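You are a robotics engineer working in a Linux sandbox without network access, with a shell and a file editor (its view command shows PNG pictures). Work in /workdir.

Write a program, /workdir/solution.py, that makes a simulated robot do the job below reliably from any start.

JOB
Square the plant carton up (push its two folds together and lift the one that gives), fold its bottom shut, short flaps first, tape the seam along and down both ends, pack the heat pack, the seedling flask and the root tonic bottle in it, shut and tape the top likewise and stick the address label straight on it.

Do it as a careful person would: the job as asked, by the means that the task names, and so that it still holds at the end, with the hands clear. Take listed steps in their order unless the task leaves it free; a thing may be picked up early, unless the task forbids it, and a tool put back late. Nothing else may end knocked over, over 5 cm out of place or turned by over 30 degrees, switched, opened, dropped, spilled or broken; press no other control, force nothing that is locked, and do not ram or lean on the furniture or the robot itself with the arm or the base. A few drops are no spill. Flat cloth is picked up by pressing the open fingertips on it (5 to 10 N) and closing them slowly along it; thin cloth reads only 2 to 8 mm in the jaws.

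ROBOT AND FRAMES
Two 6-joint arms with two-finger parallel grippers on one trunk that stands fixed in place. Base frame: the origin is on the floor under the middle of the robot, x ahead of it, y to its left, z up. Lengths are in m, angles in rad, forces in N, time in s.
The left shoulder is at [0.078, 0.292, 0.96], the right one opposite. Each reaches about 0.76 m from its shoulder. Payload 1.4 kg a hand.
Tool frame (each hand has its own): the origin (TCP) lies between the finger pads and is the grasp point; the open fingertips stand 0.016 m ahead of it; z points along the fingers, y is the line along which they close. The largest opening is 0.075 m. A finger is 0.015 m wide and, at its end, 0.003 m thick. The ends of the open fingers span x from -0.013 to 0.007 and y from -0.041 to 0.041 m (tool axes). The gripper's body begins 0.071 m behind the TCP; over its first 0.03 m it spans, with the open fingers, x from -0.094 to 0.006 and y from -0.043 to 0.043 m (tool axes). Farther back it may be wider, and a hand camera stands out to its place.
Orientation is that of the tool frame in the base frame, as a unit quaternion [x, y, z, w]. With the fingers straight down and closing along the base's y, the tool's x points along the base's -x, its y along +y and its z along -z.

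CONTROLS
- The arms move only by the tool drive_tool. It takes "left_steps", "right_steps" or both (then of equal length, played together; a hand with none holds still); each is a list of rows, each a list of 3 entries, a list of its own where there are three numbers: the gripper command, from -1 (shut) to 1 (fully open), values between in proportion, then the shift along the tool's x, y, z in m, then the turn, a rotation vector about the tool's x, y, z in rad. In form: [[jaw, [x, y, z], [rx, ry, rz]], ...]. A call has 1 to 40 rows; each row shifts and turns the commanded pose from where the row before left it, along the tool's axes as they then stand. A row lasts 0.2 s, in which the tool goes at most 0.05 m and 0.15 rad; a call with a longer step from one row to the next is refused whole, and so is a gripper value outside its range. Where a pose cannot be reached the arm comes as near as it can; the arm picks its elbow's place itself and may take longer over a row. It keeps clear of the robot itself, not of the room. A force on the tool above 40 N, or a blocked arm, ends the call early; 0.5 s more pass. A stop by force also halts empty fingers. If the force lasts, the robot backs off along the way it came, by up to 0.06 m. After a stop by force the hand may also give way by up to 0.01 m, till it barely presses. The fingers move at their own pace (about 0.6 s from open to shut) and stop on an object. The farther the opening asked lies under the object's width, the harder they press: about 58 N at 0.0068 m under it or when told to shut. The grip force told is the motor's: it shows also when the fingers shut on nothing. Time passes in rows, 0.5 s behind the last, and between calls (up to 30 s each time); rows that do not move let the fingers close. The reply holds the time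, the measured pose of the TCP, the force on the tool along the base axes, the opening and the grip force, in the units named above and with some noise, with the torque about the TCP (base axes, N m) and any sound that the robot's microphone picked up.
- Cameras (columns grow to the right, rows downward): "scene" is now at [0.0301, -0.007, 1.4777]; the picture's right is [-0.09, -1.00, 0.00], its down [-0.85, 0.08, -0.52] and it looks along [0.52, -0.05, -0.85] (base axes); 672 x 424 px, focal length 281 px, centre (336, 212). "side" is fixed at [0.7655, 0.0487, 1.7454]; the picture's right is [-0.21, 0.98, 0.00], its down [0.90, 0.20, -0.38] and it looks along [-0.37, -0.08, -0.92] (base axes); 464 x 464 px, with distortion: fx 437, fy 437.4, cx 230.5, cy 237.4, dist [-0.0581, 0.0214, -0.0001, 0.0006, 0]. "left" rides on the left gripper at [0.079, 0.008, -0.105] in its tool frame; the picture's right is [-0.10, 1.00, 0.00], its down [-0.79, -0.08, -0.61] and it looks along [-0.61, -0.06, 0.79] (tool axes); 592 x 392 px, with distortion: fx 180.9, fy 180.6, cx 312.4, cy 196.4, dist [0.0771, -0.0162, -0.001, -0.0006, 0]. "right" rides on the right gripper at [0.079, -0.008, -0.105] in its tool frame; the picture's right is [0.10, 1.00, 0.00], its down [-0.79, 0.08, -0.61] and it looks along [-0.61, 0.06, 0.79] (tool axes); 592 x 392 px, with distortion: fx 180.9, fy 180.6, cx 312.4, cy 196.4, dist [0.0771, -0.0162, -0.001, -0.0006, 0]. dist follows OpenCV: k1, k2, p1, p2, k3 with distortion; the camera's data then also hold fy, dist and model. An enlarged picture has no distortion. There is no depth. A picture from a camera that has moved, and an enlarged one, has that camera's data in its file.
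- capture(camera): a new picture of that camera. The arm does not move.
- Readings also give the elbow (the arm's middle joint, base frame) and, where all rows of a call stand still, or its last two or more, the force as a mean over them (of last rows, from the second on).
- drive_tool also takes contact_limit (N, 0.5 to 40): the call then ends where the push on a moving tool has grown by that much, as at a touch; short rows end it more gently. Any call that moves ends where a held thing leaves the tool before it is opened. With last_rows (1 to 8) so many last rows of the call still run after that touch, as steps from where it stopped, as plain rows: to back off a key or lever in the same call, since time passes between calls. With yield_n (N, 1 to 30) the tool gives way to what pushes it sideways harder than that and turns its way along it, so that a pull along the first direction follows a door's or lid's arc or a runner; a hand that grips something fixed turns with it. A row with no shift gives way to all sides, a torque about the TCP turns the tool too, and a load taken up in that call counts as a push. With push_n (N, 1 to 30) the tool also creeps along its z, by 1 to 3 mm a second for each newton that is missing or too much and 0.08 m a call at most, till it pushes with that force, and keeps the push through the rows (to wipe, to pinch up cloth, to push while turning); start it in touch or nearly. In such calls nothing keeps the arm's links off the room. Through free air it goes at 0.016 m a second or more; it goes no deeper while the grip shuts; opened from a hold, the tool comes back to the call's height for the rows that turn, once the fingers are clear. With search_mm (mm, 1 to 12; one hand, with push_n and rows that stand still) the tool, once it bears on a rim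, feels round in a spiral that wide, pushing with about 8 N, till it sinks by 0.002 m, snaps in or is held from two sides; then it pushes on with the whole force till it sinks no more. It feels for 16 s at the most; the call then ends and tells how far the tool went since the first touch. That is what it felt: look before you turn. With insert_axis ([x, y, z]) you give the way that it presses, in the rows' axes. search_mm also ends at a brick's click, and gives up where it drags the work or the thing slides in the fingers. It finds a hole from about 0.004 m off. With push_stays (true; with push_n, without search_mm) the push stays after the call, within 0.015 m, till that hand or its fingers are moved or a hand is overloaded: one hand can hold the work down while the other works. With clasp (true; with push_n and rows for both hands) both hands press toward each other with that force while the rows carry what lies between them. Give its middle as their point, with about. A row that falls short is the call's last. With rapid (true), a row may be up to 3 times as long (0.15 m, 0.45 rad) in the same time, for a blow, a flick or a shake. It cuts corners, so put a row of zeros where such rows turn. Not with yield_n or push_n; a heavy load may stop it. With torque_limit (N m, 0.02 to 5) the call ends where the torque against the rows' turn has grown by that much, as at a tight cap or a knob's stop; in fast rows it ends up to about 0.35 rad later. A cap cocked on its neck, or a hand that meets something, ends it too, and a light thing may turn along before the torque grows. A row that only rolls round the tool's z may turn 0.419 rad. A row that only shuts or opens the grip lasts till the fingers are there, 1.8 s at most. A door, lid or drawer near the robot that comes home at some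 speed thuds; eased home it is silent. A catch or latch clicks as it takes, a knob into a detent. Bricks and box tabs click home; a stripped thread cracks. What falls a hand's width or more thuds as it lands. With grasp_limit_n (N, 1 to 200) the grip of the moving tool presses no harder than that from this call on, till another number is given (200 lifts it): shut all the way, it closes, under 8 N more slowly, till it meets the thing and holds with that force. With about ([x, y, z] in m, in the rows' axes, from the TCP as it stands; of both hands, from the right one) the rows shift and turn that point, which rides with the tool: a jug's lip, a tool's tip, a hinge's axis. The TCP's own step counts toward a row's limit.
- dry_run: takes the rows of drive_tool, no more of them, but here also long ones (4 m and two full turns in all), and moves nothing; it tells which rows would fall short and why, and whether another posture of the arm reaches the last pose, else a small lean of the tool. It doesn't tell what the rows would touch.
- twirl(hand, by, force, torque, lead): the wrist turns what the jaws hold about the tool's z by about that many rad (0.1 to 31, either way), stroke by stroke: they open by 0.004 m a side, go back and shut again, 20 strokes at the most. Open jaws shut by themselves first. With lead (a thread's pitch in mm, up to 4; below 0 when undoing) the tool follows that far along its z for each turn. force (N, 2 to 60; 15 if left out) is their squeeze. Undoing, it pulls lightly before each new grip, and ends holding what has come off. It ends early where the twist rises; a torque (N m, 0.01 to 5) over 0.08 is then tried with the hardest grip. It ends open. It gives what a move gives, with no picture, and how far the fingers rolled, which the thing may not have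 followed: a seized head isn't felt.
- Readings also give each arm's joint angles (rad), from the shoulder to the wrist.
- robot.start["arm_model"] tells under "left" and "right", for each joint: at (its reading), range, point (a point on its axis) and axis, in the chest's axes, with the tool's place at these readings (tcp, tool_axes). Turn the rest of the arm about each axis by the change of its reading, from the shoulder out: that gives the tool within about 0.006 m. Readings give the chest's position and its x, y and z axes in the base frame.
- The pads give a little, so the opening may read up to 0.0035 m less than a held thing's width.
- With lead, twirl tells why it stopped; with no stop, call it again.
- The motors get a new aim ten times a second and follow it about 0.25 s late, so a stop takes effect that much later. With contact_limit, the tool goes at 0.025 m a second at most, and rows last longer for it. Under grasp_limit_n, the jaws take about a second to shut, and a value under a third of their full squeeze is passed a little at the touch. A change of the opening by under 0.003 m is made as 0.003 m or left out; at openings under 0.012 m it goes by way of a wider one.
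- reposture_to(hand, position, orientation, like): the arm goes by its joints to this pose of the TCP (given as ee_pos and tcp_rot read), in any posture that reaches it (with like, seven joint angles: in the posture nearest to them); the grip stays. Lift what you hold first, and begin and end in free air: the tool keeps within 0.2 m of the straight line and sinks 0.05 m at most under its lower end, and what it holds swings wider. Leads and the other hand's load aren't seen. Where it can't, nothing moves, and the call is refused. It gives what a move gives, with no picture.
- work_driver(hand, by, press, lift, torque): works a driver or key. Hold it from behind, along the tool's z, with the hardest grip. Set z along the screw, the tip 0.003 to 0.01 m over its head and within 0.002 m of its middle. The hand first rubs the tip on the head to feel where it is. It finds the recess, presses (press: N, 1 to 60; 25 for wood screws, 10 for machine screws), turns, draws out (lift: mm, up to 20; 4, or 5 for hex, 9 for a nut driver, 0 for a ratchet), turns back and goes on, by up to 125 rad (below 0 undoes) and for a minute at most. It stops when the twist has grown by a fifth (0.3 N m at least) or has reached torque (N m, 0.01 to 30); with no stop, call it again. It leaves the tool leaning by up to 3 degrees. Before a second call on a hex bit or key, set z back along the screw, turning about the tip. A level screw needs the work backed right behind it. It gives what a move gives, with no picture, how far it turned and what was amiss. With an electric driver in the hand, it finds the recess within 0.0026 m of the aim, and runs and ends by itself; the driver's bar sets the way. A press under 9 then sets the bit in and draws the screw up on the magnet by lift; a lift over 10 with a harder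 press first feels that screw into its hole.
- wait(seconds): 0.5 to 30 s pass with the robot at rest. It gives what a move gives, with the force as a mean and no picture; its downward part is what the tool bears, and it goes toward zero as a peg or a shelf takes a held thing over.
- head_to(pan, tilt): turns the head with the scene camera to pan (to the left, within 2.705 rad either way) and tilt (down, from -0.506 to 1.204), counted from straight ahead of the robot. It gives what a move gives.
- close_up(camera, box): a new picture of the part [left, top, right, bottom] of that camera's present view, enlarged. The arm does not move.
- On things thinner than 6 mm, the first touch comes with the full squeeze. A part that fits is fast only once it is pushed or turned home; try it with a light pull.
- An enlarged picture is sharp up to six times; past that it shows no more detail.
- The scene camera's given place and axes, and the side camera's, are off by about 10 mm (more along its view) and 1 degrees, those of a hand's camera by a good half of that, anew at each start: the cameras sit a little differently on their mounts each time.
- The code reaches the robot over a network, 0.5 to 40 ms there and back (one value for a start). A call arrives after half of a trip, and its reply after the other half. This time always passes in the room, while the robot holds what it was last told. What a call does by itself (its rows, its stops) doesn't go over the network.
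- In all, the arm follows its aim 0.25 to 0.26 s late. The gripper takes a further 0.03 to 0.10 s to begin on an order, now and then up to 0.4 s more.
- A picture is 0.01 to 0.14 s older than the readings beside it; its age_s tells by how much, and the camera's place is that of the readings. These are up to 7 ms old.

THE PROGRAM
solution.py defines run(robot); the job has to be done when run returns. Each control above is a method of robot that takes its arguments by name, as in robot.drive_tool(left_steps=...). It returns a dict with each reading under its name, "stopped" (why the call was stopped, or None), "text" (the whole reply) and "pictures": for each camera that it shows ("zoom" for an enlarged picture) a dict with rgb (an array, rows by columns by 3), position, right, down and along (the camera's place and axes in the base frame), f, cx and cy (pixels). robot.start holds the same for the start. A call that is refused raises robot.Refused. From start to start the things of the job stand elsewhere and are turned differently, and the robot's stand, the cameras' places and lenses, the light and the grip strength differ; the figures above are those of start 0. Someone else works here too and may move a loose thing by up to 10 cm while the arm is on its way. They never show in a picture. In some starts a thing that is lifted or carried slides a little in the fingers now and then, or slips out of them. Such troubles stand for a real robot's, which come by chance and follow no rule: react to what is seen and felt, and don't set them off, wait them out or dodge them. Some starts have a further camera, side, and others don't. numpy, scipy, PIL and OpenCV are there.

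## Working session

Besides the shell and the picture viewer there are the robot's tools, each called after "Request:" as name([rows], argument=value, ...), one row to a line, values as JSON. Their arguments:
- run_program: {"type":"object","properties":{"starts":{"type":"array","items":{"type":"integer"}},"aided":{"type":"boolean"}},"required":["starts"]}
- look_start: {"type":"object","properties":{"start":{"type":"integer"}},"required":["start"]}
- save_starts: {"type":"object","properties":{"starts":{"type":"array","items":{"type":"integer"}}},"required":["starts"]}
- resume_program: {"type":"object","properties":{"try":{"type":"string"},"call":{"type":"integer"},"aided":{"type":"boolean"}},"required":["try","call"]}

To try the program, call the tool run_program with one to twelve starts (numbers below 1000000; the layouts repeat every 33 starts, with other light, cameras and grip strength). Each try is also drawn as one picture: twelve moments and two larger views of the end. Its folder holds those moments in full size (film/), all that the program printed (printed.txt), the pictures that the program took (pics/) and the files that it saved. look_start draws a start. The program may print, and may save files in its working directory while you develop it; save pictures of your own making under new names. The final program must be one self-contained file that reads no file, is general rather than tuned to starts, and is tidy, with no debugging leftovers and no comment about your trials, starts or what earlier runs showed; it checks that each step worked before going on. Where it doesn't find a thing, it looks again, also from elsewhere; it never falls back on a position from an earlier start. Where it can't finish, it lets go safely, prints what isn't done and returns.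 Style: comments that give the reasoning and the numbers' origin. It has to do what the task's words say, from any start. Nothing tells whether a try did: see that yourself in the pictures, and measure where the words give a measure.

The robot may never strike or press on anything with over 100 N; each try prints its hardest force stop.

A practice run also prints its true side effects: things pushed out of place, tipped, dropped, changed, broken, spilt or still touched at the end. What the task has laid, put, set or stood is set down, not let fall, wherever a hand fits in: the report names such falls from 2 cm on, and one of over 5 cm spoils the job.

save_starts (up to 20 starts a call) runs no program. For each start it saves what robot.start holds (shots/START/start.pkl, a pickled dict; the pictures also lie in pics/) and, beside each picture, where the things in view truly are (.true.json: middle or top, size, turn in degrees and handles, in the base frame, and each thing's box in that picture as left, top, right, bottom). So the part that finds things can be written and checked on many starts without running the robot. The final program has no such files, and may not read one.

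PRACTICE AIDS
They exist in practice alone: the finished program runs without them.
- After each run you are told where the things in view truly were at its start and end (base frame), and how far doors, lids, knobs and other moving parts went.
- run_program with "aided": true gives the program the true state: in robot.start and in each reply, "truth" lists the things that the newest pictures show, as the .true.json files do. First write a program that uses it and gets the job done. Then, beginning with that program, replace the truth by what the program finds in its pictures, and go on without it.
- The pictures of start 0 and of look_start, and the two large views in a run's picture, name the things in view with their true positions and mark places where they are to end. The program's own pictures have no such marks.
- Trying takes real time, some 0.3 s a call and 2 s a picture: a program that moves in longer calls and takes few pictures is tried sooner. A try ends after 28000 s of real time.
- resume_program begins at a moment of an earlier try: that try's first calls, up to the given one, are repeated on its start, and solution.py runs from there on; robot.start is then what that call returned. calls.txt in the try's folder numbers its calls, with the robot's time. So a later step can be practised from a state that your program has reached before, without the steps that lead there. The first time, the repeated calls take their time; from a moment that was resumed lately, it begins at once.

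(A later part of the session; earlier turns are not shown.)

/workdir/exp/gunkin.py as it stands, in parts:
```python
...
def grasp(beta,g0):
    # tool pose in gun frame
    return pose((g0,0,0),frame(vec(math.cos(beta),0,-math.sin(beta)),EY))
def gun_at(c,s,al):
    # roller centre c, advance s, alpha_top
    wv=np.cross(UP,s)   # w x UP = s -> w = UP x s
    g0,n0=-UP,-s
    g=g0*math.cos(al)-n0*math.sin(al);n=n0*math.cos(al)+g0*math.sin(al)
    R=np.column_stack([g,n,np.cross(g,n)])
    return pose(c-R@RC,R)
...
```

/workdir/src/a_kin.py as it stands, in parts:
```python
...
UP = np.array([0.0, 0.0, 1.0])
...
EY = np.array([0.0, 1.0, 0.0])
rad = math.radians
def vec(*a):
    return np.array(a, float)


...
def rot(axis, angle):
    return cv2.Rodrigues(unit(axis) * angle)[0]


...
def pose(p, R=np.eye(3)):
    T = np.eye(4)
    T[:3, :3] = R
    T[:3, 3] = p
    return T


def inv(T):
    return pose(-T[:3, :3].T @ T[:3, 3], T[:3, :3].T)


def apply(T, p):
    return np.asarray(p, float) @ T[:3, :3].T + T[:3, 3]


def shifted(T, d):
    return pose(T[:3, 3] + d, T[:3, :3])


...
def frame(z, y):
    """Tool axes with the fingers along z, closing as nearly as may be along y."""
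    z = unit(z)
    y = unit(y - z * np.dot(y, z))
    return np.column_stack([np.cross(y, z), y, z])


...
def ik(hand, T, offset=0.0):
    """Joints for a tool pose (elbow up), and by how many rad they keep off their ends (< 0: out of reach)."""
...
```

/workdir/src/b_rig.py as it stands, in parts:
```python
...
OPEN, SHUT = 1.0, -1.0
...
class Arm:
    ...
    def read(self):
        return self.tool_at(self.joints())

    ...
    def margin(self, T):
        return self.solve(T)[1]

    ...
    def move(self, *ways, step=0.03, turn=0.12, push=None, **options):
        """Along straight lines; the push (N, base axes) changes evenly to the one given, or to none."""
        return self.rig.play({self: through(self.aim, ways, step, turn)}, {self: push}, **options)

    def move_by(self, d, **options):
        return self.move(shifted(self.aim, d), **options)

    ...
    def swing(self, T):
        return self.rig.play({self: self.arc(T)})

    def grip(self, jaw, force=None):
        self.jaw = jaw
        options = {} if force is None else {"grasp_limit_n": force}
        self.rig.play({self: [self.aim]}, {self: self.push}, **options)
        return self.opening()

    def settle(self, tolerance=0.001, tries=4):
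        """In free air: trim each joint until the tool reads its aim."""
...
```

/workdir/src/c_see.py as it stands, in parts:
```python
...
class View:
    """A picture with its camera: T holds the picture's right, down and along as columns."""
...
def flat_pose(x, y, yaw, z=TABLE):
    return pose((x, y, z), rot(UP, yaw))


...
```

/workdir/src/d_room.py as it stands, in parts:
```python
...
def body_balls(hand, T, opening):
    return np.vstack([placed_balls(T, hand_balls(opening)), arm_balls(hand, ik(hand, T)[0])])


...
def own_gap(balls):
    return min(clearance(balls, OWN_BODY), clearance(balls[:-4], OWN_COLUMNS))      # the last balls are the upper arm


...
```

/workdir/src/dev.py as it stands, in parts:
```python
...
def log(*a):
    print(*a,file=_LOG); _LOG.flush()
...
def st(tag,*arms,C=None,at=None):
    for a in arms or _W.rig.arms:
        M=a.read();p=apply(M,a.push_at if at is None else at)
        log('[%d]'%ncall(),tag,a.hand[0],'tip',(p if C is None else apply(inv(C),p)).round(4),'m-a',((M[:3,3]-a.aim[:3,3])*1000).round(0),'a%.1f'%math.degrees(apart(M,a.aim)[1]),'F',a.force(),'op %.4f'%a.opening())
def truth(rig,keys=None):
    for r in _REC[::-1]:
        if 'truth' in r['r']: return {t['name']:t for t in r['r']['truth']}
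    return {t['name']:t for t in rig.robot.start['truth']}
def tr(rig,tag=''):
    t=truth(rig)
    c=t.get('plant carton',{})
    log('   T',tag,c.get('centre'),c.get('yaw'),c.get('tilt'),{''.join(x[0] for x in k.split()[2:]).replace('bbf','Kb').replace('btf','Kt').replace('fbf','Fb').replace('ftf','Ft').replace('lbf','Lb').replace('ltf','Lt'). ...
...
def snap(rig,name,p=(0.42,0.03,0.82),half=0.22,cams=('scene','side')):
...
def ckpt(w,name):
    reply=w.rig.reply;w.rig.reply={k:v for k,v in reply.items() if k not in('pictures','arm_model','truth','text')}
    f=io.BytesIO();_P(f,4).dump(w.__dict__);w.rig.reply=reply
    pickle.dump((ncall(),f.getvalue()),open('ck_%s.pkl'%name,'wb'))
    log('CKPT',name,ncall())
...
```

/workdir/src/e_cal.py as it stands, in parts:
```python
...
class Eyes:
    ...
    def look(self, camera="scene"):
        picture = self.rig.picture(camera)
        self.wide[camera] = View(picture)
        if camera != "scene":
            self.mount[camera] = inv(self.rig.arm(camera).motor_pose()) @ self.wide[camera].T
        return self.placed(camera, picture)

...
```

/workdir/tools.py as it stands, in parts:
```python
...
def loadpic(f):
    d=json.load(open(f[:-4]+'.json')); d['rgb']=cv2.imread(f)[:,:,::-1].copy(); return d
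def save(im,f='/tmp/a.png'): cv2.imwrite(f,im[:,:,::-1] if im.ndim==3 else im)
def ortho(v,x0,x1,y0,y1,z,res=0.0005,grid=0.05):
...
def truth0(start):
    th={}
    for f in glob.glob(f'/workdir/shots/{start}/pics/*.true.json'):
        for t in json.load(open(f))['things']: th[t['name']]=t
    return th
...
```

```bash
cd /workdir; cat src/dev.py; cat mk; cat tools.py; cat exp/e17.py exp/e18.py exp/e19.py
```

```text
import pickle, sys, time as _time
np.set_printoptions(precision=4,suppress=True,linewidth=170)
_LOG=open('log.txt','w')
_REC=[]
_N0=0
_STATE=None
def ncall(): return _N0+len(_REC)
def log(*a):
    print(*a,file=_LOG); _LOG.flush()
_call=Rig.call
def _c(self,name,**args):
    r=_call(self,name,**args)
    _REC.append(dict(n=ncall()+1,name=name,args=args,aim={a.hand:a.aim for a in self.arms},told={a.hand:a.told for a in self.arms},r={k:v for k,v in r.items() if k!='pictures'},last={k:v for k,v in self.reply.items() if k not in('pictures','arm_model','truth','text')},
        pics={c:{a:b for a,b in p.items() if a!='rgb'} for c,p in r['pictures'].items()}))
    if r['stopped'] or 'out of reach' in r['text']:
        log('  !! call',ncall(),name,r['stopped'],[l for l in r['text'].split('\n') if 'reach' in l])
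    return r
Rig.call=_c
def st(tag,*arms,C=None,at=None):
    for a in arms or _W.rig.arms:
        M=a.read();p=apply(M,a.push_at if at is None else at)
        log('[%d]'%ncall(),tag,a.hand[0],'tip',(p if C is None else apply(inv(C),p)).round(4),'m-a',((M[:3,3]-a.aim[:3,3])*1000).round(0),'a%.1f'%math.degrees(apart(M,a.aim)[1]),'F',a.force(),'op %.4f'%a.opening())
def truth(rig,keys=None):
    for r in _REC[::-1]:
        if 'truth' in r['r']: return {t['name']:t for t in r['r']['truth']}
    return {t['name']:t for t in rig.robot.start['truth']}
def tr(rig,tag=''):
    t=truth(rig)
    c=t.get('plant carton',{})
    log('   T',tag,c.get('centre'),c.get('yaw'),c.get('tilt'),{''.join(x[0] for x in k.split()[2:]).replace('bbf','Kb').replace('btf','Kt').replace('fbf','Fb').replace('ftf','Ft').replace('lbf','Lb').replace('ltf','Lt').replace('rbf','Rb').replace('rtf','Rt'):v['now'] for k,v in sorted(t.items()) if 'now' in v and 'plant carton' in k})
def dump():
    pickle.dump(_REC,open('rec.pkl','wb'))
def zoom_at(rig,cam,p,half,name=None):
    if cam not in _W.eyes.wide: _W.eyes.wide[cam]=View(rig.picture(cam))
    v=_W.eyes.wide[cam] if cam=='side' else _W.eyes.lens(cam)
    u=v.project(np.array(p));r=v.f[0]*half/apply(inv(v.T),p)[2];rx=r*v.size[0]/v.size[1]
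    pic=rig.picture(cam,[max(0,u[0]-rx),max(0,u[1]-r),min(v.size[0],u[0]+rx),min(v.size[1],u[1]+r)])
    if name: cv2.imwrite(name+'.png',pic['rgb'][:,:,::-1])
    return pic
def snap(rig,name,p=(0.42,0.03,0.82),half=0.22,cams=('scene','side')):
    ims=[]
    for cam in cams:
        try:
            if cam in HANDS: im=rig.picture(cam)['rgb']
            else: im=zoom_at(rig,cam,p,half)['rgb']
        except Exception as e:
            log('snap',cam,e); continue
        ims.append(cv2.resize(im,(im.shape[1]*424//im.shape[0],424),interpolation=cv2.INTER_AREA))
    im=np.hstack(ims)[:,:,::-1].copy()
    cv2.putText(im,name+' [%d]'%ncall(),(5,18),0,0.6,(0,255,255),2)
    cv2.imwrite('s_%03d_%s.png'%(ncall(),name),im)
def note(*a): log('[%d]'%ncall(),*a)
class W: pass
import io
class _P(pickle.Pickler):
    def persistent_id(self,o):
        if o is _W.rig.robot: return 'robot'
        if isinstance(o,type) and globals().get(o.__name__) is o and o.__name__ in _OWN: return 'c:'+o.__name__
        if isinstance(o,np.ndarray) and o.ndim==3 and o.dtype==np.uint8: return 'img'
def _load(b,robot):
    class U(pickle.Unpickler):
        def persistent_load(self,k): return robot if k=='robot' else None if k=='img' else globals()[k[2:]]
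    return U(io.BytesIO(b)).load()
def ckpt(w,name):
    reply=w.rig.reply;w.rig.reply={k:v for k,v in reply.items() if k not in('pictures','arm_model','truth','text')}
    f=io.BytesIO();_P(f,4).dump(w.__dict__);w.rig.reply=reply
    pickle.dump((ncall(),f.getvalue()),open('ck_%s.pkl'%name,'wb'))
    log('CKPT',name,ncall())
_OWN=('Carton','Gun','Thing','Room','Rig','Arm','Eyes','View','Job')
def run(robot):
    global _N0
    w=Job.__new__(Job) if 'Job' in globals() else W()
    if _STATE:
        _N0,b=pickle.loads(_STATE);w.__dict__.update(_load(b,robot))
        if 'left_ee_pos' in robot.start: w.rig.reply=robot.start
    elif 'Job' in globals(): w.__init__(robot)
    else:
        w.rig=Rig(robot); w.eyes=Eyes(w.rig)
    global _W; _W=w
    try: main(w)
    except Exception:
        import traceback; log(traceback.format_exc()); print('EXC',traceback.format_exc()[-200:])
    finally: dump()
def true_things(rig):
    t=truth(rig);out={}
    for k in ('heat pack','seedling flask','root tonic bottle','label feeder','address label','green tape gun'):
        if k in t: out[k]=Thing(flat_pose(*t[k]['centre'][:2],rad(t[k]['yaw']),t[k]['centre'][2]),np.array(t[k]['size'])/2,k[0] in 'sr')
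    return out
def gaps(a,T,things={},op=None):
    b=body_balls(a.hand,T,a.opening() if op is None else op)
    return 'm%.2f own%.0f '%(a.margin(T),own_gap(b)*1000)+' '.join('%s %.0f'%(k.split()[-1],t.gap(b)*1000) for k,t in things.items() if t.gap(b)<0.03)+' z%.0f'%(((b[:,2]-b[:,3]).min()-TABLE)*1000)
#!/usr/bin/env python3
# usage: mk exp/file.py [RUN ckpt]  -> dev solution.py (optionally with the state of a checkpoint)
import sys,glob,pickle,os
os.chdir('/workdir')
s=''.join(open(f).read() for f in sorted(glob.glob('src/[a-y]_*.py')))+open('src/dev.py').read()
if len(sys.argv)>2:
    d=glob.glob('runs/%03d_*'%int(sys.argv[2]))[0];b=open(d+'/ck_%s.pkl'%sys.argv[3],'rb').read()
    s+='_STATE=%r\n'%b; print('resume try',d,'call',pickle.loads(b)[0])
s+=open(sys.argv[1]).read()
compile(s,'solution.py','exec');open('solution.py','w').write(s)
import json,glob,pickle,os,sys
for f in sorted(glob.glob('/workdir/src/[a-d]_*.py'))+sorted(glob.glob('/workdir/src/[e-y]_*.py')): exec(compile(open(f).read(),f,'exec'))
np.set_printoptions(precision=4,suppress=True,linewidth=170)
def lastrun(k=1): return sorted(glob.glob('/workdir/runs/*'),key=lambda s:int(s.split('/')[-1].split('_')[0]))[-k]
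def rundir(n): return glob.glob('/workdir/runs/%03d_*'%n)[0]
def loadpic(f):
    d=json.load(open(f[:-4]+'.json')); d['rgb']=cv2.imread(f)[:,:,::-1].copy(); return d
def save(im,f='/tmp/a.png'): cv2.imwrite(f,im[:,:,::-1] if im.ndim==3 else im)
def ortho(v,x0,x1,y0,y1,z,res=0.0005,grid=0.05):
    xs=np.arange(x1,x0,-res);ys=np.arange(y1,y0,-res)
    P=np.stack(np.broadcast_arrays(xs[:,None],ys[None,:],z),-1)
    im=v.sample(v.rgb,P)
    if grid:
        for x in np.arange(math.ceil(x0/grid)*grid,x1,grid):
            r=int(round((x1-x)/res));cv2.line(im,(0,r),(im.shape[1],r),(0,255,255),1) if 0 else im.__setitem__((slice(r,r+1),slice(None,None,6)),(0,255,255));cv2.putText(im,'%.2f'%x,(0,r-2),0,0.4,(255,255,0),1)
        for y in np.arange(math.ceil(y0/grid)*grid,y1,grid):
            c=int(round((y1-y)/res));im[::6,c:c+1]=(0,255,255);cv2.putText(im,'%.2f'%y,(c+2,12),0,0.4,(255,255,0),1)
    return im
def note(*a): print(*a)
def rundir(n,start=None): return glob.glob('/workdir/runs/%03d_start%s'%(n,'*' if start is None else start))[0]
def recpics(R):
    """records of a run with their pictures attached"""
    rec=pickle.load(open(R+'/rec.pkl','rb'));fs=sorted((f for f in glob.glob(R+'/pics/*.png') if not os.path.basename(f).startswith('000')),key=lambda f:int(os.path.basename(f).split('_')[0]))
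    rs=[r for r in rec if r['pics']];fs=fs[len(fs)-len(rs):]
    for r,f in zip(rs,fs): r['file']=f
    return rs
def mpose(r,h): return pose(r['last'][h+'_ee_pos'],Rotation.from_quat(r['last'][h+'_tcp_rot']).as_matrix())
def truth0(start):
    th={}
    for f in glob.glob(f'/workdir/shots/{start}/pics/*.true.json'):
        for t in json.load(open(f))['things']: th[t['name']]=t
    return th
def true_flat(start):
    t=truth0(start)['plant carton inside'];yaw=rad(t['yaw']+90)
    return vec(*apply(flat_pose(*t['top'][:2],yaw),(0.0495,-0.075,0))[:2],yaw)

class _W: pass
def loadck(n,name,start=None):
    import io
    N0,b=pickle.load(open(rundir(n,start)+'/ck_%s.pkl'%name,'rb'));w=Job.__new__(Job) if 'Job' in globals() else _W()
    class U(pickle.Unpickler):
        def persistent_load(self,k): return None if k in('robot','img') else globals()[k[2:]]
    w.__dict__.update(U(io.BytesIO(b)).load());return w
def recview(w,r):
    """calibrated View of a recorded picture"""
    w.rig.reply=r['last'];return w.eyes.placed(r['args']['camera'],loadpic(r['file']))
def planeview(v,M,a0,a1,b0,b1,z,res=0.00025,grid=0.01,lab=2):
    a=np.arange(a0,a1,res);b=np.arange(b0,b1,res)
    P=np.stack(np.broadcast_arrays(a[None,:],b[:,None],z),-1)
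    im=v.sample(v.rgb,apply(M,P));k=int(round(grid/res))
    for i in range(0,len(a),k):
        im[::4,i]=(0,255,255)
        if i%(k*lab)==0: cv2.putText(im,'%d'%round(a[i]*1000),(i,10),0,0.35,(255,255,0))
    for i in range(0,len(b),k):
        im[i,::4]=(0,255,255)
        if i%(k*lab)==0: cv2.putText(im,'%d'%round(b[i]*1000),(0,i),0,0.35,(255,255,0))
    return im
def main(w):
    rig,eyes=w.rig,w.eyes
    L,R=rig.arms
    L.jaw=R.jaw=SHUT
    L.move_by(vec(-0.01,0,0.08));L.swing(PARK['left'])
    w.flat,_=see_flat(eyes);log(w.flat)
    C=flat_pose(*w.flat);Y=C[:3,1];X=C[:3,0]
    p=rad(33)
    RL=C[:3,:3]@rot(UP,-0.15)@rot(EY,p)@frame(EX,UP)
    RR=C[:3,:3]@rot(EX,0.5)@rot(EY,-0.3)@frame(-UP,EY)
    lead=vec(0.002,0.003,TIP); L.push_at=lead; R.push_at=tip=vec(0.002,0,TIP)
    def TL(x,z,y=0.0): return tip_pose(apply(C,(x,y,z)),RL,lead)
    TR=tip_pose(apply(C,(-0.02,-0.01,0.0125)),RR,tip)
    log(gaps(L,TL(-0.137,0.005),op=0),'|',gaps(R,TR,op=0), balls_gap(body_balls('left',TL(-0.11,0.01),0),body_balls('right',TR,0)))
    R.swing(shifted(TR,(0,0,0.05)));R.move(TR,step=0.02);R.move(TR,push=-16*UP-2*X);st('hold',R,C=C)
    L.swing(TL(-0.137,0.06))
    L.move(TL(-0.137,0.012),step=0.015);L.settle(0.0007);st('above',L,C=C)
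    L.move(TL(-0.137,0.0065),step=0.003);L.settle(0.0007);st('down',L,C=C)
    zoom_at(rig,'left',apply(C,(-0.131,0.0,0.006)),0.025,'z1')
    ckpt(w,'edge')
    L.move(TL(-0.126,0.008),step=0.002,push=3*X);st('in',L,C=C)
    zoom_at(rig,'left',apply(C,(-0.131,0.0,0.006)),0.025,'z2');tr(rig)
    for i,(x,y) in enumerate(((-0.121,0.02),(-0.116,-0.02),(-0.112,0.02),(-0.110,-0.01))):
        L.move(TL(x,0.011,y),step=0.008,push=5*X+1*UP+2*np.sign(y)*Y);st('saw',L,C=C)
    L.move(TL(-0.110,0.0085,-0.005),push=4*X);st('saw',L,C=C)
    zoom_at(rig,'left',apply(C,(-0.131,0.0,0.006)),0.025,'z3');tr(rig)
    L.push_at=vec(0.002,-0.003,TIP)
    L.move(L.read(),push=-18*UP);st('press',L,C=C);snap(rig,'press',cams=('scene','left')); tr(rig)
    ckpt(w,'held')
    R.move(R.aim);R.jaw=OPEN;R.move_by(0.05*UP)
    RR=C[:3,:3]@rot(EX,rad(35))@rot(EY,-0.2)@frame(-UP,EY)
    R.push_at=padR=vec(0.002,-0.0375,TIP)
    def TA(y,z): return tip_pose(apply(C,(-0.11,y,z)),RR,padR)
    log(gaps(R,TA(-0.19,0.002),true_things(rig),op=0.075))
    R.move(TA(-0.19,0.06));R.move(TA(-0.19,0.012));R.settle();R.move(TA(-0.19,0.002),step=0.004);st('down',R,C=C)
    R.move(TA(-0.177,0.002),step=0.003,push=3*Y);st('touch',C=C);snap(rig,'touch',cams=('scene','right'))
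    ckpt(w,'touch')
    def arcp(th): return TA(-0.177+0.15*(1-math.cos(th)),0.002+0.15*math.sin(th))
    for a,b in ((0,6),(6,14),(14,26),(26,44)):
        t=rad(b)
        rig.play({R:[arcp(rad(t)) for t in np.arange(a+2,b+1,2)]},{R:3*Y*math.cos(t)+3*(UP*math.cos(t)+Y*math.sin(t))}); st('arc%d'%b,C=C); snap(rig,'arc%d'%b,cams=('scene','left')); tr(rig)
    ckpt(w,'a44')
def main(w):
    rig,eyes=w.rig,w.eyes
    L,R=rig.arms
    C=flat_pose(*w.flat);Y=C[:3,1];X=C[:3,0]
    RR=R.aim[:3,:3];padR=R.push_at
    def TA(y,z): return tip_pose(apply(C,(-0.10,y,z)),RR,padR)
    def arcp(th): return TA(-0.035-0.14*math.cos(th)-0.003*math.sin(th),0.002+0.14*math.sin(th))
    def go(a,b,f=0):
        t=rad(b)
        rig.play({R:[arcp(rad(t)) for t in np.linspace(a,b,int(abs(b-a)/4)+2)[1:]]},{R:f*(UP*math.cos(t)+Y*math.sin(t))})
    def show(tag,pic=True):
        if pic: snap(rig,tag,cams=('scene','left'))
        else: rig.picture('left')
        st(tag,R,C=C);tr(rig)
    go(44,10);show('back10',0)
    go(10,70,2);show('70',0)
    go(70,30);show('back30',0)
    go(30,90,2);show('90')
    go(90,50);show('back50',0)
    rig.call('wait',seconds=10);show('w',0)
    go(50,105,2);show('105')
    go(105,60);show('back60',0)
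    ckpt(w,'b105')
    go(60,120,2);show('120')
    go(120,70);show('back70')
    rig.call('wait',seconds=20);show('w',0)
    ckpt(w,'b120')
def main(w):
    rig,eyes=w.rig,w.eyes
    L,R=rig.arms
    C=flat_pose(*w.flat);Y=C[:3,1];X=C[:3,0]
    RR=R.aim[:3,:3];padR=R.push_at
    def TA(y,z): return tip_pose(apply(C,(-0.10,y,z)),RR,padR)
    def arcp(th): return TA(-0.035-0.14*math.cos(th)-0.003*math.sin(th),0.002+0.14*math.sin(th))
    def go(a,b,f=0):
        t=rad(b)
        rig.play({R:[arcp(rad(t)) for t in np.linspace(a,b,int(abs(b-a)/4)+2)[1:]]},{R:f*(UP*math.cos(t)+Y*math.sin(t))})
    def show(tag,pic=True):
        if pic: snap(rig,tag,cams=('scene','left'))
        else: rig.picture('left')
        st(tag,R,C=C);tr(rig)
    go(70,20);show('back20')
    rig.call('wait',seconds=20);show('w',0)
    go(20,120,2);show('120',0);rig.call('wait',seconds=30);rig.call('wait',seconds=30);show('w',0)
    go(120,20);show('back20',0)
    go(20,124,2)
    R.push_at=padR
    for t in (132,140,148):
        R.move(arcp(rad(t)),step=0.01,push=2*Y-UP);show('o%d'%t)
    R.move(arcp(rad(135)),arcp(rad(120)),step=0.01);go(120,30);show('back30')
    rig.call('wait',seconds=20);show('w',0)
```

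View /workdir/start0/pics/000_scene.png

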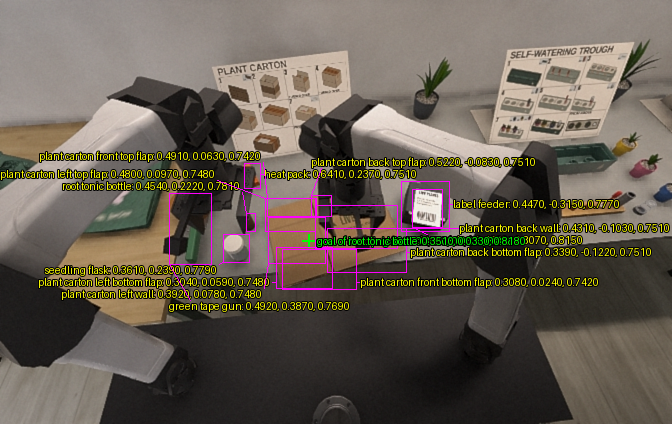

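```bash
cd /workdir; cat exp/gunkin.py; python3 - <<'E'
exec(open('tools.py').read())
t=truth0(17)
for k,v in t.items():
    if 'gun' in k or 'tape' in k or 'label' in k or 'flask' in k or 'bottle' in k or 'heat' in k: print(k,{a:b for a,b in v.items() if a not in('name','box')})
E
ls pics | head; ls runs/0*/*.png | grep -v s_ | head -50
```

```text
exec(open('tools.py').read())
RC=vec(0.236,-0.033,0)
def grasp(beta,g0):
    # tool pose in gun frame
    return pose((g0,0,0),frame(vec(math.cos(beta),0,-math.sin(beta)),EY))
def gun_at(c,s,al):
    # roller centre c, advance s, alpha_top
    wv=np.cross(UP,s)   # w x UP = s -> w = UP x s
    g0,n0=-UP,-s
    g=g0*math.cos(al)-n0*math.sin(al);n=n0*math.cos(al)+g0*math.sin(al)
    R=np.column_stack([g,n,np.cross(g,n)])
    return pose(c-R@RC,R)
def path(c,psi,H):
    s=vec(math.cos(psi),math.sin(psi),0);c=vec(*c,H);e=0.1135+0.012
    return [gun_at(c-e*s-0.045*UP,s,rad(-12)),gun_at(c-e*s,s,rad(-15)),gun_at(c-0.11*s+0.012*UP,s,rad(-20)),gun_at(c+0.012*UP,s,rad(-35)),gun_at(c+0.11*s+0.012*UP,s,rad(-52)),gun_at(c+e*s-0.05*UP,s,rad(-52)),gun_at(c+e*s-0.05*UP,s,rad(-28))]
heat pack {'centre': [0.593, 0.217, 0.751], 'size': [0.09, 0.05, 0.022], 'yaw': 60.0, 'tilt': 0, 'foot_top_z': [0.74, 0.762]}
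seedling flask {'centre': [0.442, 0.234, 0.779], 'size': [0.053, 0.053, 0.079], 'yaw': 173.0, 'tilt': 0, 'foot_top_z': [0.74, 0.819]}
root tonic bottle {'centre': [0.711, 0.214, 0.781], 'size': [0.038, 0.038, 0.082], 'yaw': 143.0, 'tilt': 0, 'foot_top_z': [0.74, 0.822]}
address label {'centre': [0.585, -0.263, 0.815], 'size': [0.076, 0.114, 0.0], 'yaw': -128.0, 'tilt': 0, 'foot_top_z': [0.814, 0.816]}
green tape gun {'centre': [0.517, 0.37, 0.769], 'size': [0.307, 0.125, 0.058], 'yaw': 1.0, 'tilt': 0, 'foot_top_z': [0.74, 0.798], 'handles': [[0.424, 0.351, 0.769]]}
runs/003_start0/a_zoom.png
runs/003_start0/film.png
runs/004_start0/a_zoom.png
runs/004_start0/b_scene.png
runs/004_start0/c_zoom.png
runs/004_start0/d_zoom.png
runs/004_start0/e_zoom.png
runs/004_start0/f_zoom.png
runs/004_start0/film.png
runs/004_start0/g_zoom.png
runs/004_start0/h_zoom.png
runs/004_start0/i_zoom.png
runs/004_start0/j_zoom.png
runs/004_start0/k_zoom.png
runs/004_start0/l_zoom.png
runs/004_start0/m_zoom.png
runs/005_start29/film.png
runs/006_start29/film.png
runs/006_start29/grip0.png
runs/006_start29/grip1.png
runs/006_start29/grip2.png
runs/006_start29/grips0.png
runs/006_start29/grips1.png
runs/006_start29/grips2.png
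runs/007_start20/film.png
runs/008_start17/film.png
runs/008_start29/film.png
runs/009_start17/film.png
runs/009_start17/tip_left_left.png
runs/009_start17/tip_left_scene.png
runs/009_start17/tip_right_right.png
runs/009_start17/tip_right_scene.png
runs/010_start17/film.png
runs/011_start17/film.png
runs/011_start17/g0_xz.png
runs/011_start17/g1_yz.png
runs/011_start17/g2_xz.png
runs/011_start17/g3_yz.png
runs/012_start17/film.png
runs/012_start17/g_top.png
runs/012_start17/g_top2.png
runs/012_start17/h0.png
runs/012_start17/h1.png
runs/013_start17/film.png
runs/014_start17/film.png
runs/015_start17/film.png
runs/015_start17/z0.png
runs/015_start17/z1.png
runs/016_start17/film.png
runs/016_start20/film.png
```

```bash
cd /workdir; ./mont 2 760 runs/012_start17/g_top.png runs/012_start17/g_top2.png runs/012_start17/h0.png runs/012_start17/h1.png; cat mont
```

```text
#!/usr/bin/env python3
import sys,cv2,os,numpy as np
n,W=int(sys.argv[1]),int(sys.argv[2]);ims=[]
for f in sys.argv[3:]:
    im=cv2.imread(f);im=cv2.resize(im,(W,im.shape[0]*W//im.shape[1]),interpolation=cv2.INTER_AREA)
    if not os.path.basename(f).startswith('s_'): cv2.putText(im,os.path.basename(f)[:-4],(3,14),0,0.5,(0,255,255),1)
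    ims.append(im)
rows=[]
for i in range(0,len(ims),n):
    r=ims[i:i+n];H=max(a.shape[0] for a in r);row=np.zeros((H,W*min(n,len(ims)),3),np.uint8)
    for k,a in enumerate(r): row[:a.shape[0],k*W:(k+1)*W]=a
    rows.append(row)
cv2.imwrite('/tmp/a.png',np.vstack(rows))
```

View /tmp/a.png

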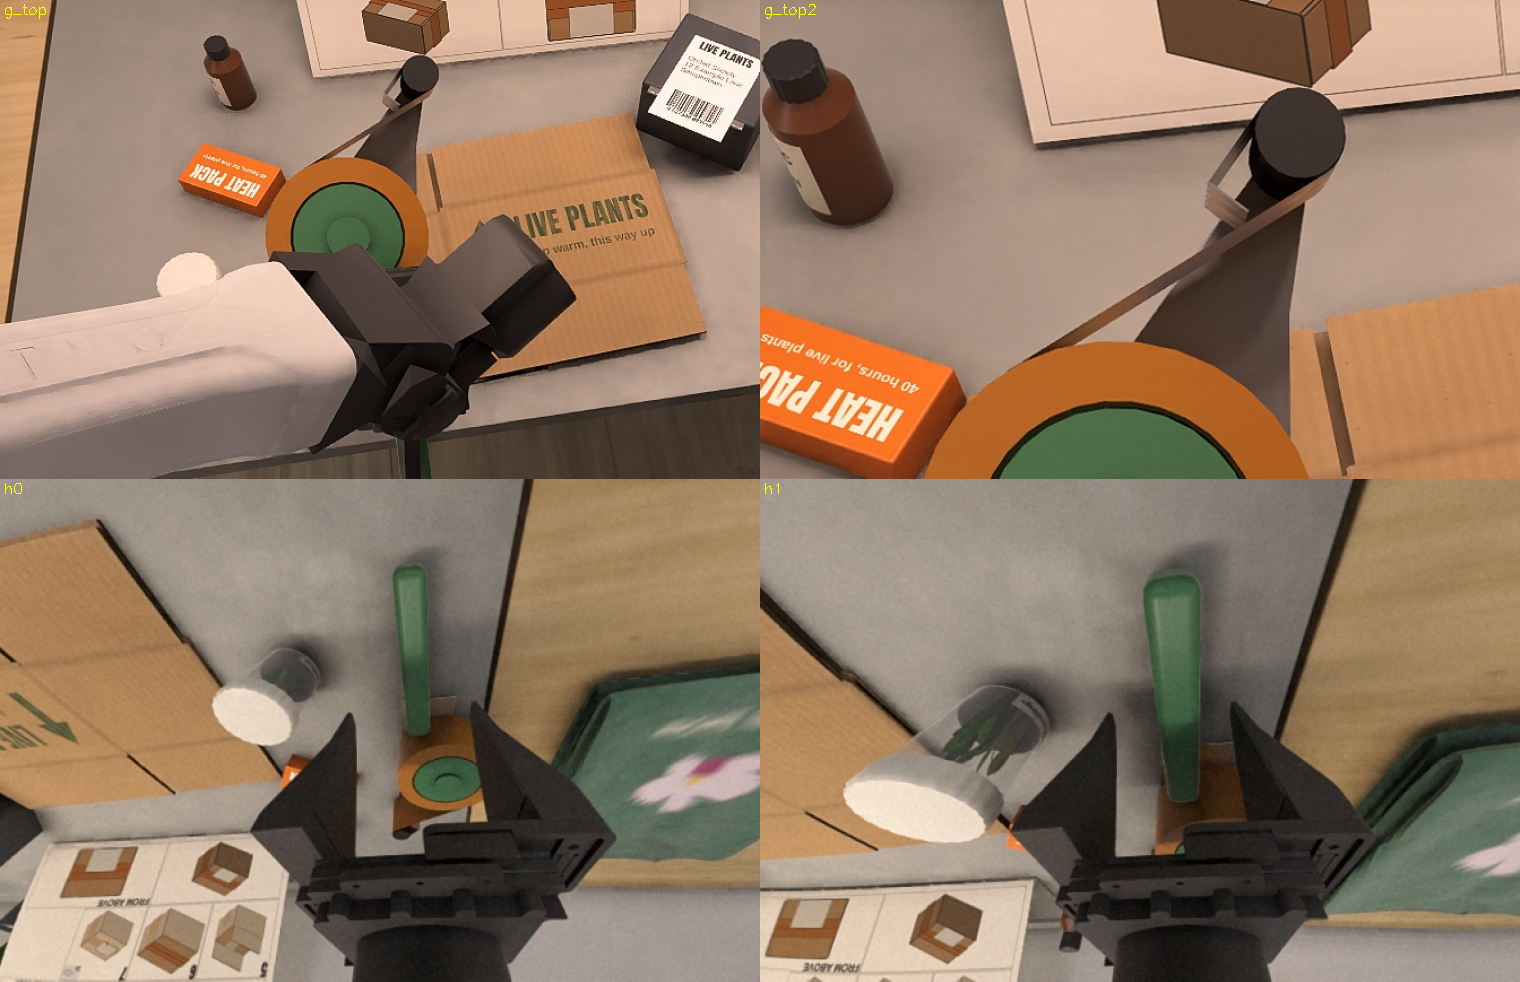

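```bash
cd /workdir; python3 - <<'E'
exec(open('tools.py').read())
ims=[]
for s in (17,0,20,29,5,11,8,26):
    f=glob.glob(f'shots/{s}/pics/*scene.png')[0]
    v=View(loadpic(f));im=ortho(v,0.05,0.85,-0.5,0.95,0.74,res=0.003,grid=0.1);cv2.putText(im,str(s),(5,255),0,0.7,(255,0,0),2);ims.append(im)
save(np.vstack([np.hstack(ims[i:i+2]) for i in range(0,8,2)]))
E
```

```text
(no output)
```

View /tmp/a.png

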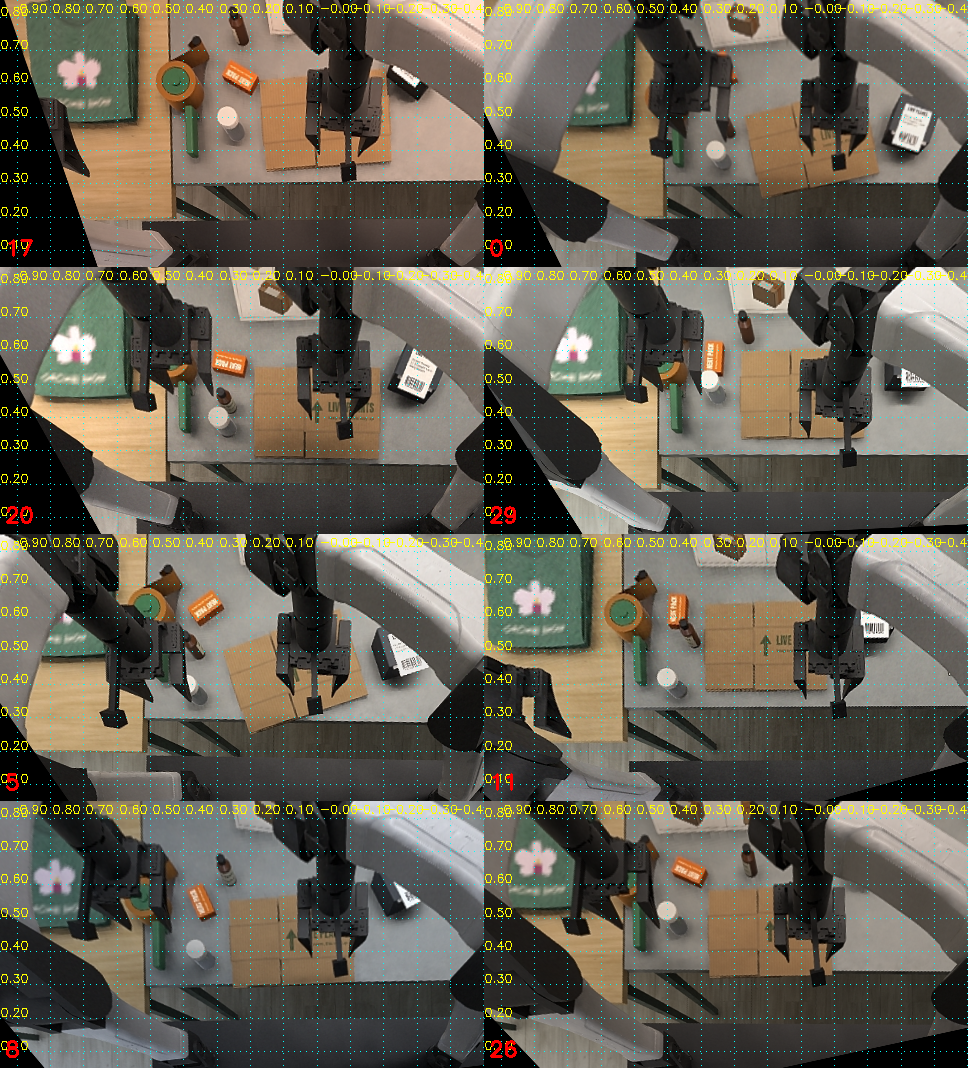

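```bash
cd /workdir; python3 - <<'E'
exec(open('exp/gunkin.py').read())
res=[]
for beta in (50,60,70,80,90):
  for psi in range(-180,180,10):
    for c in ((0.478,-0.023),(0.45,0.05),(0.43,-0.05),(0.52,0.08)):
      s=vec(math.cos(rad(psi)),math.sin(rad(psi)),0);cc=vec(*c,0.7645)
      G=grasp(rad(beta),0.03)
      P=[gun_at(cc+t*s,s,rad(a))@G for t,a in ((-0.05,-15),(0,-35),(0.05,-35),(0.05,-5),(0.05,20))]
      res.append((min(ik('left',T)[1] for T in P),beta,psi,c,min(own_gap(body_balls('left',T,0.02)) for T in P)))
res.sort(reverse=True)
for r in res[:12]: print(r)
E
```

```text
(np.float64(0.1844621813435201), 70, 120, (0.45, 0.05), np.float64(0.07910933829493967))
(np.float64(0.17171582004524533), 60, 120, (0.45, 0.05), np.float64(0.07098024775510917))
(0.08256886216024273, 70, 110, (0.43, -0.05), np.float64(0.08345796602154033))
(np.float64(0.02111401534064017), 80, 130, (0.52, 0.08), np.float64(0.08733070069871819))
(-0.006361892447208639, 50, 120, (0.52, 0.08), np.float64(0.0836809157475852))
(np.float64(-0.010916602866720915), 60, 110, (0.478, -0.023), np.float64(0.08029361731214703))
(np.float64(-0.03345347671981491), 50, 120, (0.45, 0.05), np.float64(0.06826715098443303))
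(np.float64(-0.0444824846435492), 50, 110, (0.45, 0.05), np.float64(0.05404320393837991))
(np.float64(-0.04900900354860349), 80, 120, (0.45, 0.05), np.float64(0.07549568152930228))
(np.float64(-0.05135733572789958), 50, 100, (0.43, -0.05), np.float64(0.0842808667049655))
(np.float64(-0.05913220734508906), 60, 120, (0.52, 0.08), np.float64(0.08801380496979684))
(np.float64(-0.07932805426128686), 70, 130, (0.52, 0.08), np.float64(0.06950820554243799))
```

```bash
cd /workdir; cat > exp/e20.py <<'E'
def gun_truth(rig):
    g=truth(rig)['green tape gun'];log('   G',g['centre'],g['yaw'],g['tilt'],g.get('handles'))
    return flat_pose(*(vec(*g['handles'][0][:2])+(0.006,0.003)),rad(g['yaw']),g['handles'][0][2])
def main(w):
    rig,eyes=w.rig,w.eyes
    L,R=rig.arms
    eyes.look();G=gun_truth(rig)
    L.jaw=SHUT
    T=pose((0.33,0.60,0.80),rot(UP,0.8)@frame(-UP,EY))
    L.swing(shifted(T,0.1*UP));L.move(T);L.move(shifted(T,-0.04*UP));st('a',L);L.move(shifted(T,-0.06*UP),step=0.005);st('bench',L)
    L.move(shifted(T,0.1*UP))
    L.jaw=OPEN
    nat=pose((0.04,0,-0.004),frame(-UP,EY))
    L.swing(shifted(G@nat,0.12*UP));L.move(shifted(G@nat,0.03*UP));L.settle();L.move(G@nat,step=0.01);st('at',L)
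    L.grip(SHUT);st('grip',L)
    L.weight=4.0;L.weight_at=apply(inv(nat),(0.115,0.015,0))
    L.move_by(0.13*UP);st('up',L);snap(rig,'up',L.aim[:3,3],0.25);gun_truth(rig)
    G2=flat_pose(0.21,0.62,rad(-35),G[2,3])
    L.swing(shifted(G2@nat,0.13*UP));L.move(shifted(G2@nat,0.02*UP));st('over',L);snap(rig,'over',L.aim[:3,3],0.25);gun_truth(rig)
    ckpt(w,'over')
E
./mk exp/e20.py 17 cal
```

```text
resume try runs/017_start17 call 45
```

Request:
resume_program(try="runs/017_start17", call=45, aided=true)

```text
start 17: the program ran to its end; ended at 91 s after 22 calls; force stops 0; side effects: mo gun is still touched; picture: runs/025_start17/film.png
truly, at the start (base frame, m): plant carton middle [0.467, 0.049, 0.742], turned -86.0 degrees; heat pack middle [0.593, 0.217, 0.751], turned 60.0 degrees; plant carton inside top [0.418, 0.046, 0.818], turned -86.0 degrees; seedling flask middle [0.442, 0.234, 0.779], turned 173.0 degrees; root tonic bottle middle [0.711, 0.214, 0.781], turned 143.0 degrees; address label middle [0.585, -0.263, 0.815], turned -128.0 degrees; plant carton back bottom flap middle [0.383, -0.106, 0.751], turned to 0.0 degrees (shut 90.0, open 0.0); plant carton front bottom flap middle [0.374, 0.044, 0.742], turned to 0.0 degrees (shut 90.0, open 0.0); plant carton left bottom flap middle [0.375, 0.079, 0.748], turned to 0.0 degrees (shut 90.0, open 0.0); plant carton back wall middle [0.477, -0.1, 0.751], turned to 178.0 degrees (shut 90.0, open 0.0); plant carton left wall middle [0.465, 0.085, 0.748], turned to 2.0 degrees (shut 90.0, open 0.0); plant carton back top flap middle [0.57, -0.094, 0.751], turned to 0.0 degrees (shut 90.0, open 0.0); plant carton front top flap middle [0.561, 0.055, 0.742], turned to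 0.0 degrees (shut 90.0, open 0.0); plant carton left top flap middle [0.555, 0.09, 0.748], turned to 0.0 degrees (shut 90.0, open 0.0); green tape gun middle [0.517, 0.37, 0.769], turned 1.0 degrees
truly, at the end (base frame, m): plant carton middle [0.467, 0.049, 0.742], turned -86.0 degrees; heat pack middle [0.593, 0.217, 0.751], turned 60.0 degrees; plant carton inside top [0.418, 0.046, 0.818], turned -86.0 degrees; seedling flask middle [0.442, 0.234, 0.779], turned 173.0 degrees; root tonic bottle middle [0.711, 0.214, 0.781], turned 143.0 degrees; address label middle [0.585, -0.263, 0.815], turned -128.0 degrees; green tape gun middle [0.296, 0.572, 0.784], turned -35.0 degrees; pot deck middle [0.518, -0.595, 0.754], turned -2.0 degrees; parts block middle [0.408, -0.82, 0.748], turned -90.0 degrees; folded green t-shirt middle [0.655, 0.661, 0.769], turned -89.0 degrees; level float middle [0.408, -0.863, 0.789], turned -90.0 degrees; folded green t-shirt middle [0.663, 0.652, 0.749], turned -91.0 degrees
truly, parts that move: plant carton back bottom flap turns from 90 (shut) to 0 (open) degrees: 0 at the start, 0 to 0 on the way, 0 at the end; plant carton front bottom flap turns from 90 (shut) to 0 (open) degrees: 0 at the start, 0 to 0 on the way, 0 at the end; plant carton left bottom flap turns from 90 (shut) to 0 (open) degrees: 0 at the start, 0 to 0 on the way, 0 at the end; plant carton back wall turns from 90 (shut) to 0 (open) degrees: 178 at the start, 178 to 178 on the way, 178 at the end; plant carton left wall turns from 90 (shut) to 0 (open) degrees: 2 at the start, 2 to 2 on the way, 2 at the end; plant carton back top flap turns from 90 (shut) to 0 (open) degrees: 0 at the start, 0 to 0 on the way, 0 at the end; plant carton front top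 flap turns from 90 (shut) to 0 (open) degrees: 0 at the start, 0 to 0 on the way, 0 at the end; plant carton left top flap turns from 90 (shut) to 0 (open) degrees: 0 at the start, 0 to 0 on the way, 0 at the end
```

```bash
cd /workdir; R=$(./last); cat $R/log.txt; ./mont 1 1000 $R/s_*.png
```

```text
   G [0.517, 0.37, 0.769] 1.0 0 [[0.424, 0.351, 0.769]]
[49] a l tip [0.3316 0.5995 0.7446] m-a [ 2. -0.  1.] a0.1 F [-1.7  0.6  2. ] op 0.0000
[50] bench l tip [0.3311 0.5995 0.7402] m-a [ 1. -1. 16.] a0.2 F [-0.2  0.4  9.3] op 0.0000
[58] at l tip [0.4684 0.3552 0.7544] m-a [-1.  1.  5.] a0.5 F [2.1 0.1 4.1] op 0.0751
[59] grip l tip [0.4666 0.3562 0.752 ] m-a [-3.  2.  3.] a0.7 F [-1.  -1.8  4.1] op 0.0218
[60] up l tip [0.4672 0.3542 0.8751] m-a [-2. -0. -4.] a1.3 F [-8.  -1.1 -7.5] op 0.0218
   G [0.521, 0.369, 0.89] 1.0 1 [[0.427, 0.35, 0.892]]
[65] over l tip [0.2405 0.5954 0.7695] m-a [-2. -2.  0.] a0.3 F [-0.1 -0.8 -0.4] op 0.0218
   G [0.296, 0.572, 0.784] -35.0 1 [[0.21, 0.611, 0.783]]
CKPT over 67
```

View /tmp/a.png

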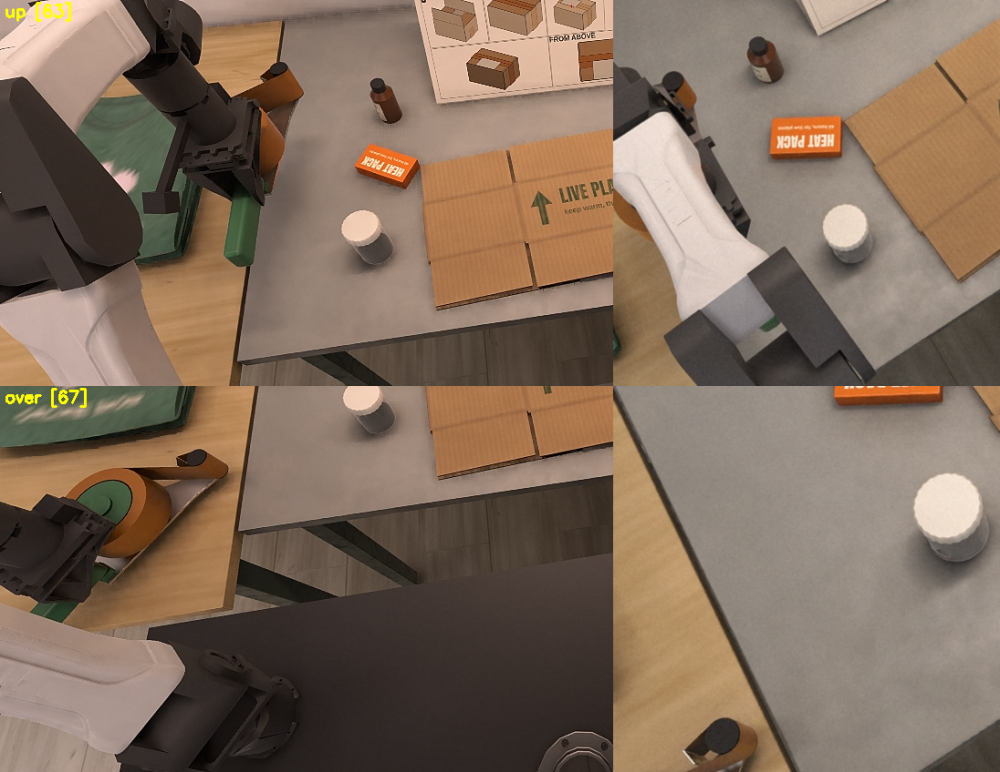

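```bash
cd /workdir
cat > exp/e21.py <<'E'
def gun_truth(rig):
    g=truth(rig)['green tape gun'];log('   G',g['centre'],g['yaw'],g['tilt'],g.get('handles'))
    return flat_pose(*(vec(*g['handles'][0][:2])+(0.006,0.003)),rad(g['yaw']),g['handles'][0][2])
RC=vec(0.236,-0.033,0)
def gun_at(c,s,al):
    g=-UP*math.cos(al)+s*math.sin(al);n=-s*math.cos(al)-UP*math.sin(al)
    R=np.column_stack([g,n,np.cross(g,n)])
    return pose(c-R@RC,R)
def main(w):
    rig,eyes=w.rig,w.eyes
    L,R=rig.arms
    L.move_by(-0.02*UP,step=0.005);L.weight=0;L.move(L.aim);st('down',L)
    L.grip(OPEN);L.move_by(0.1*UP);eyes.look();G=gun_truth(rig)
    flip=pose((0.04,0,-0.004),frame(-UP,-EY));log('margin',L.margin(G@flip))
    L.swing(shifted(G@flip,0.1*UP));L.move(shifted(G@flip,0.03*UP));L.settle();L.move(G@flip,step=0.01);L.settle();st('at',L)
    snap(rig,'at',L.aim[:3,3],0.2,('scene','left'))
    L.grip(SHUT);st('grip',L)
    L.weight=4.0;L.weight_at=apply(inv(flip),(0.115,0.015,0))
    L.move_by(0.2*UP);st('up',L);eyes.look();gun_truth(rig)
    s=vec(math.cos(1.2),math.sin(1.2),0);c=vec(0.45,-0.06,0.7525+0.012)
    L.push_at=apply(inv(flip),RC)
    def T(t,h,al): return gun_at(c+t*s+h*UP,s,rad(al))@flip
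    L.swing(T(0,0.2,-20));L.move(T(0,0.02,-20));L.settle();st('above',L)
    snap(rig,'above',c,0.08,('scene','left'));gun_truth(rig)
    ckpt(w,'above')
    L.move(T(0,0.0,-20),step=0.005);st('touch',L);L.move(L.aim,push=-5*UP);st('press',L);snap(rig,'press',c,0.08,('scene','left'))
    for t in (0.03,0.06,0.1):
        L.move(T(t,0,-20),step=0.01,push=-5*UP);st('roll',L)
    snap(rig,'roll',c+0.05*s,0.1,('scene','left'));tr(rig)
    ckpt(w,'rolled')
    L.move(T(0.1,0.03,-20),step=0.01);st('lift',L);snap(rig,'lift',c+0.05*s,0.1,('scene','left'));tr(rig)
    L.move(T(0.13,0.06,-20),step=0.01);st('lift',L);snap(rig,'lift2',c+0.05*s,0.1,('scene','left'));tr(rig)
    log(rig.reply['text'][:1500])
E
./mk exp/e21.py 25 over
```

```text
resume try runs/025_start17 call 67
```

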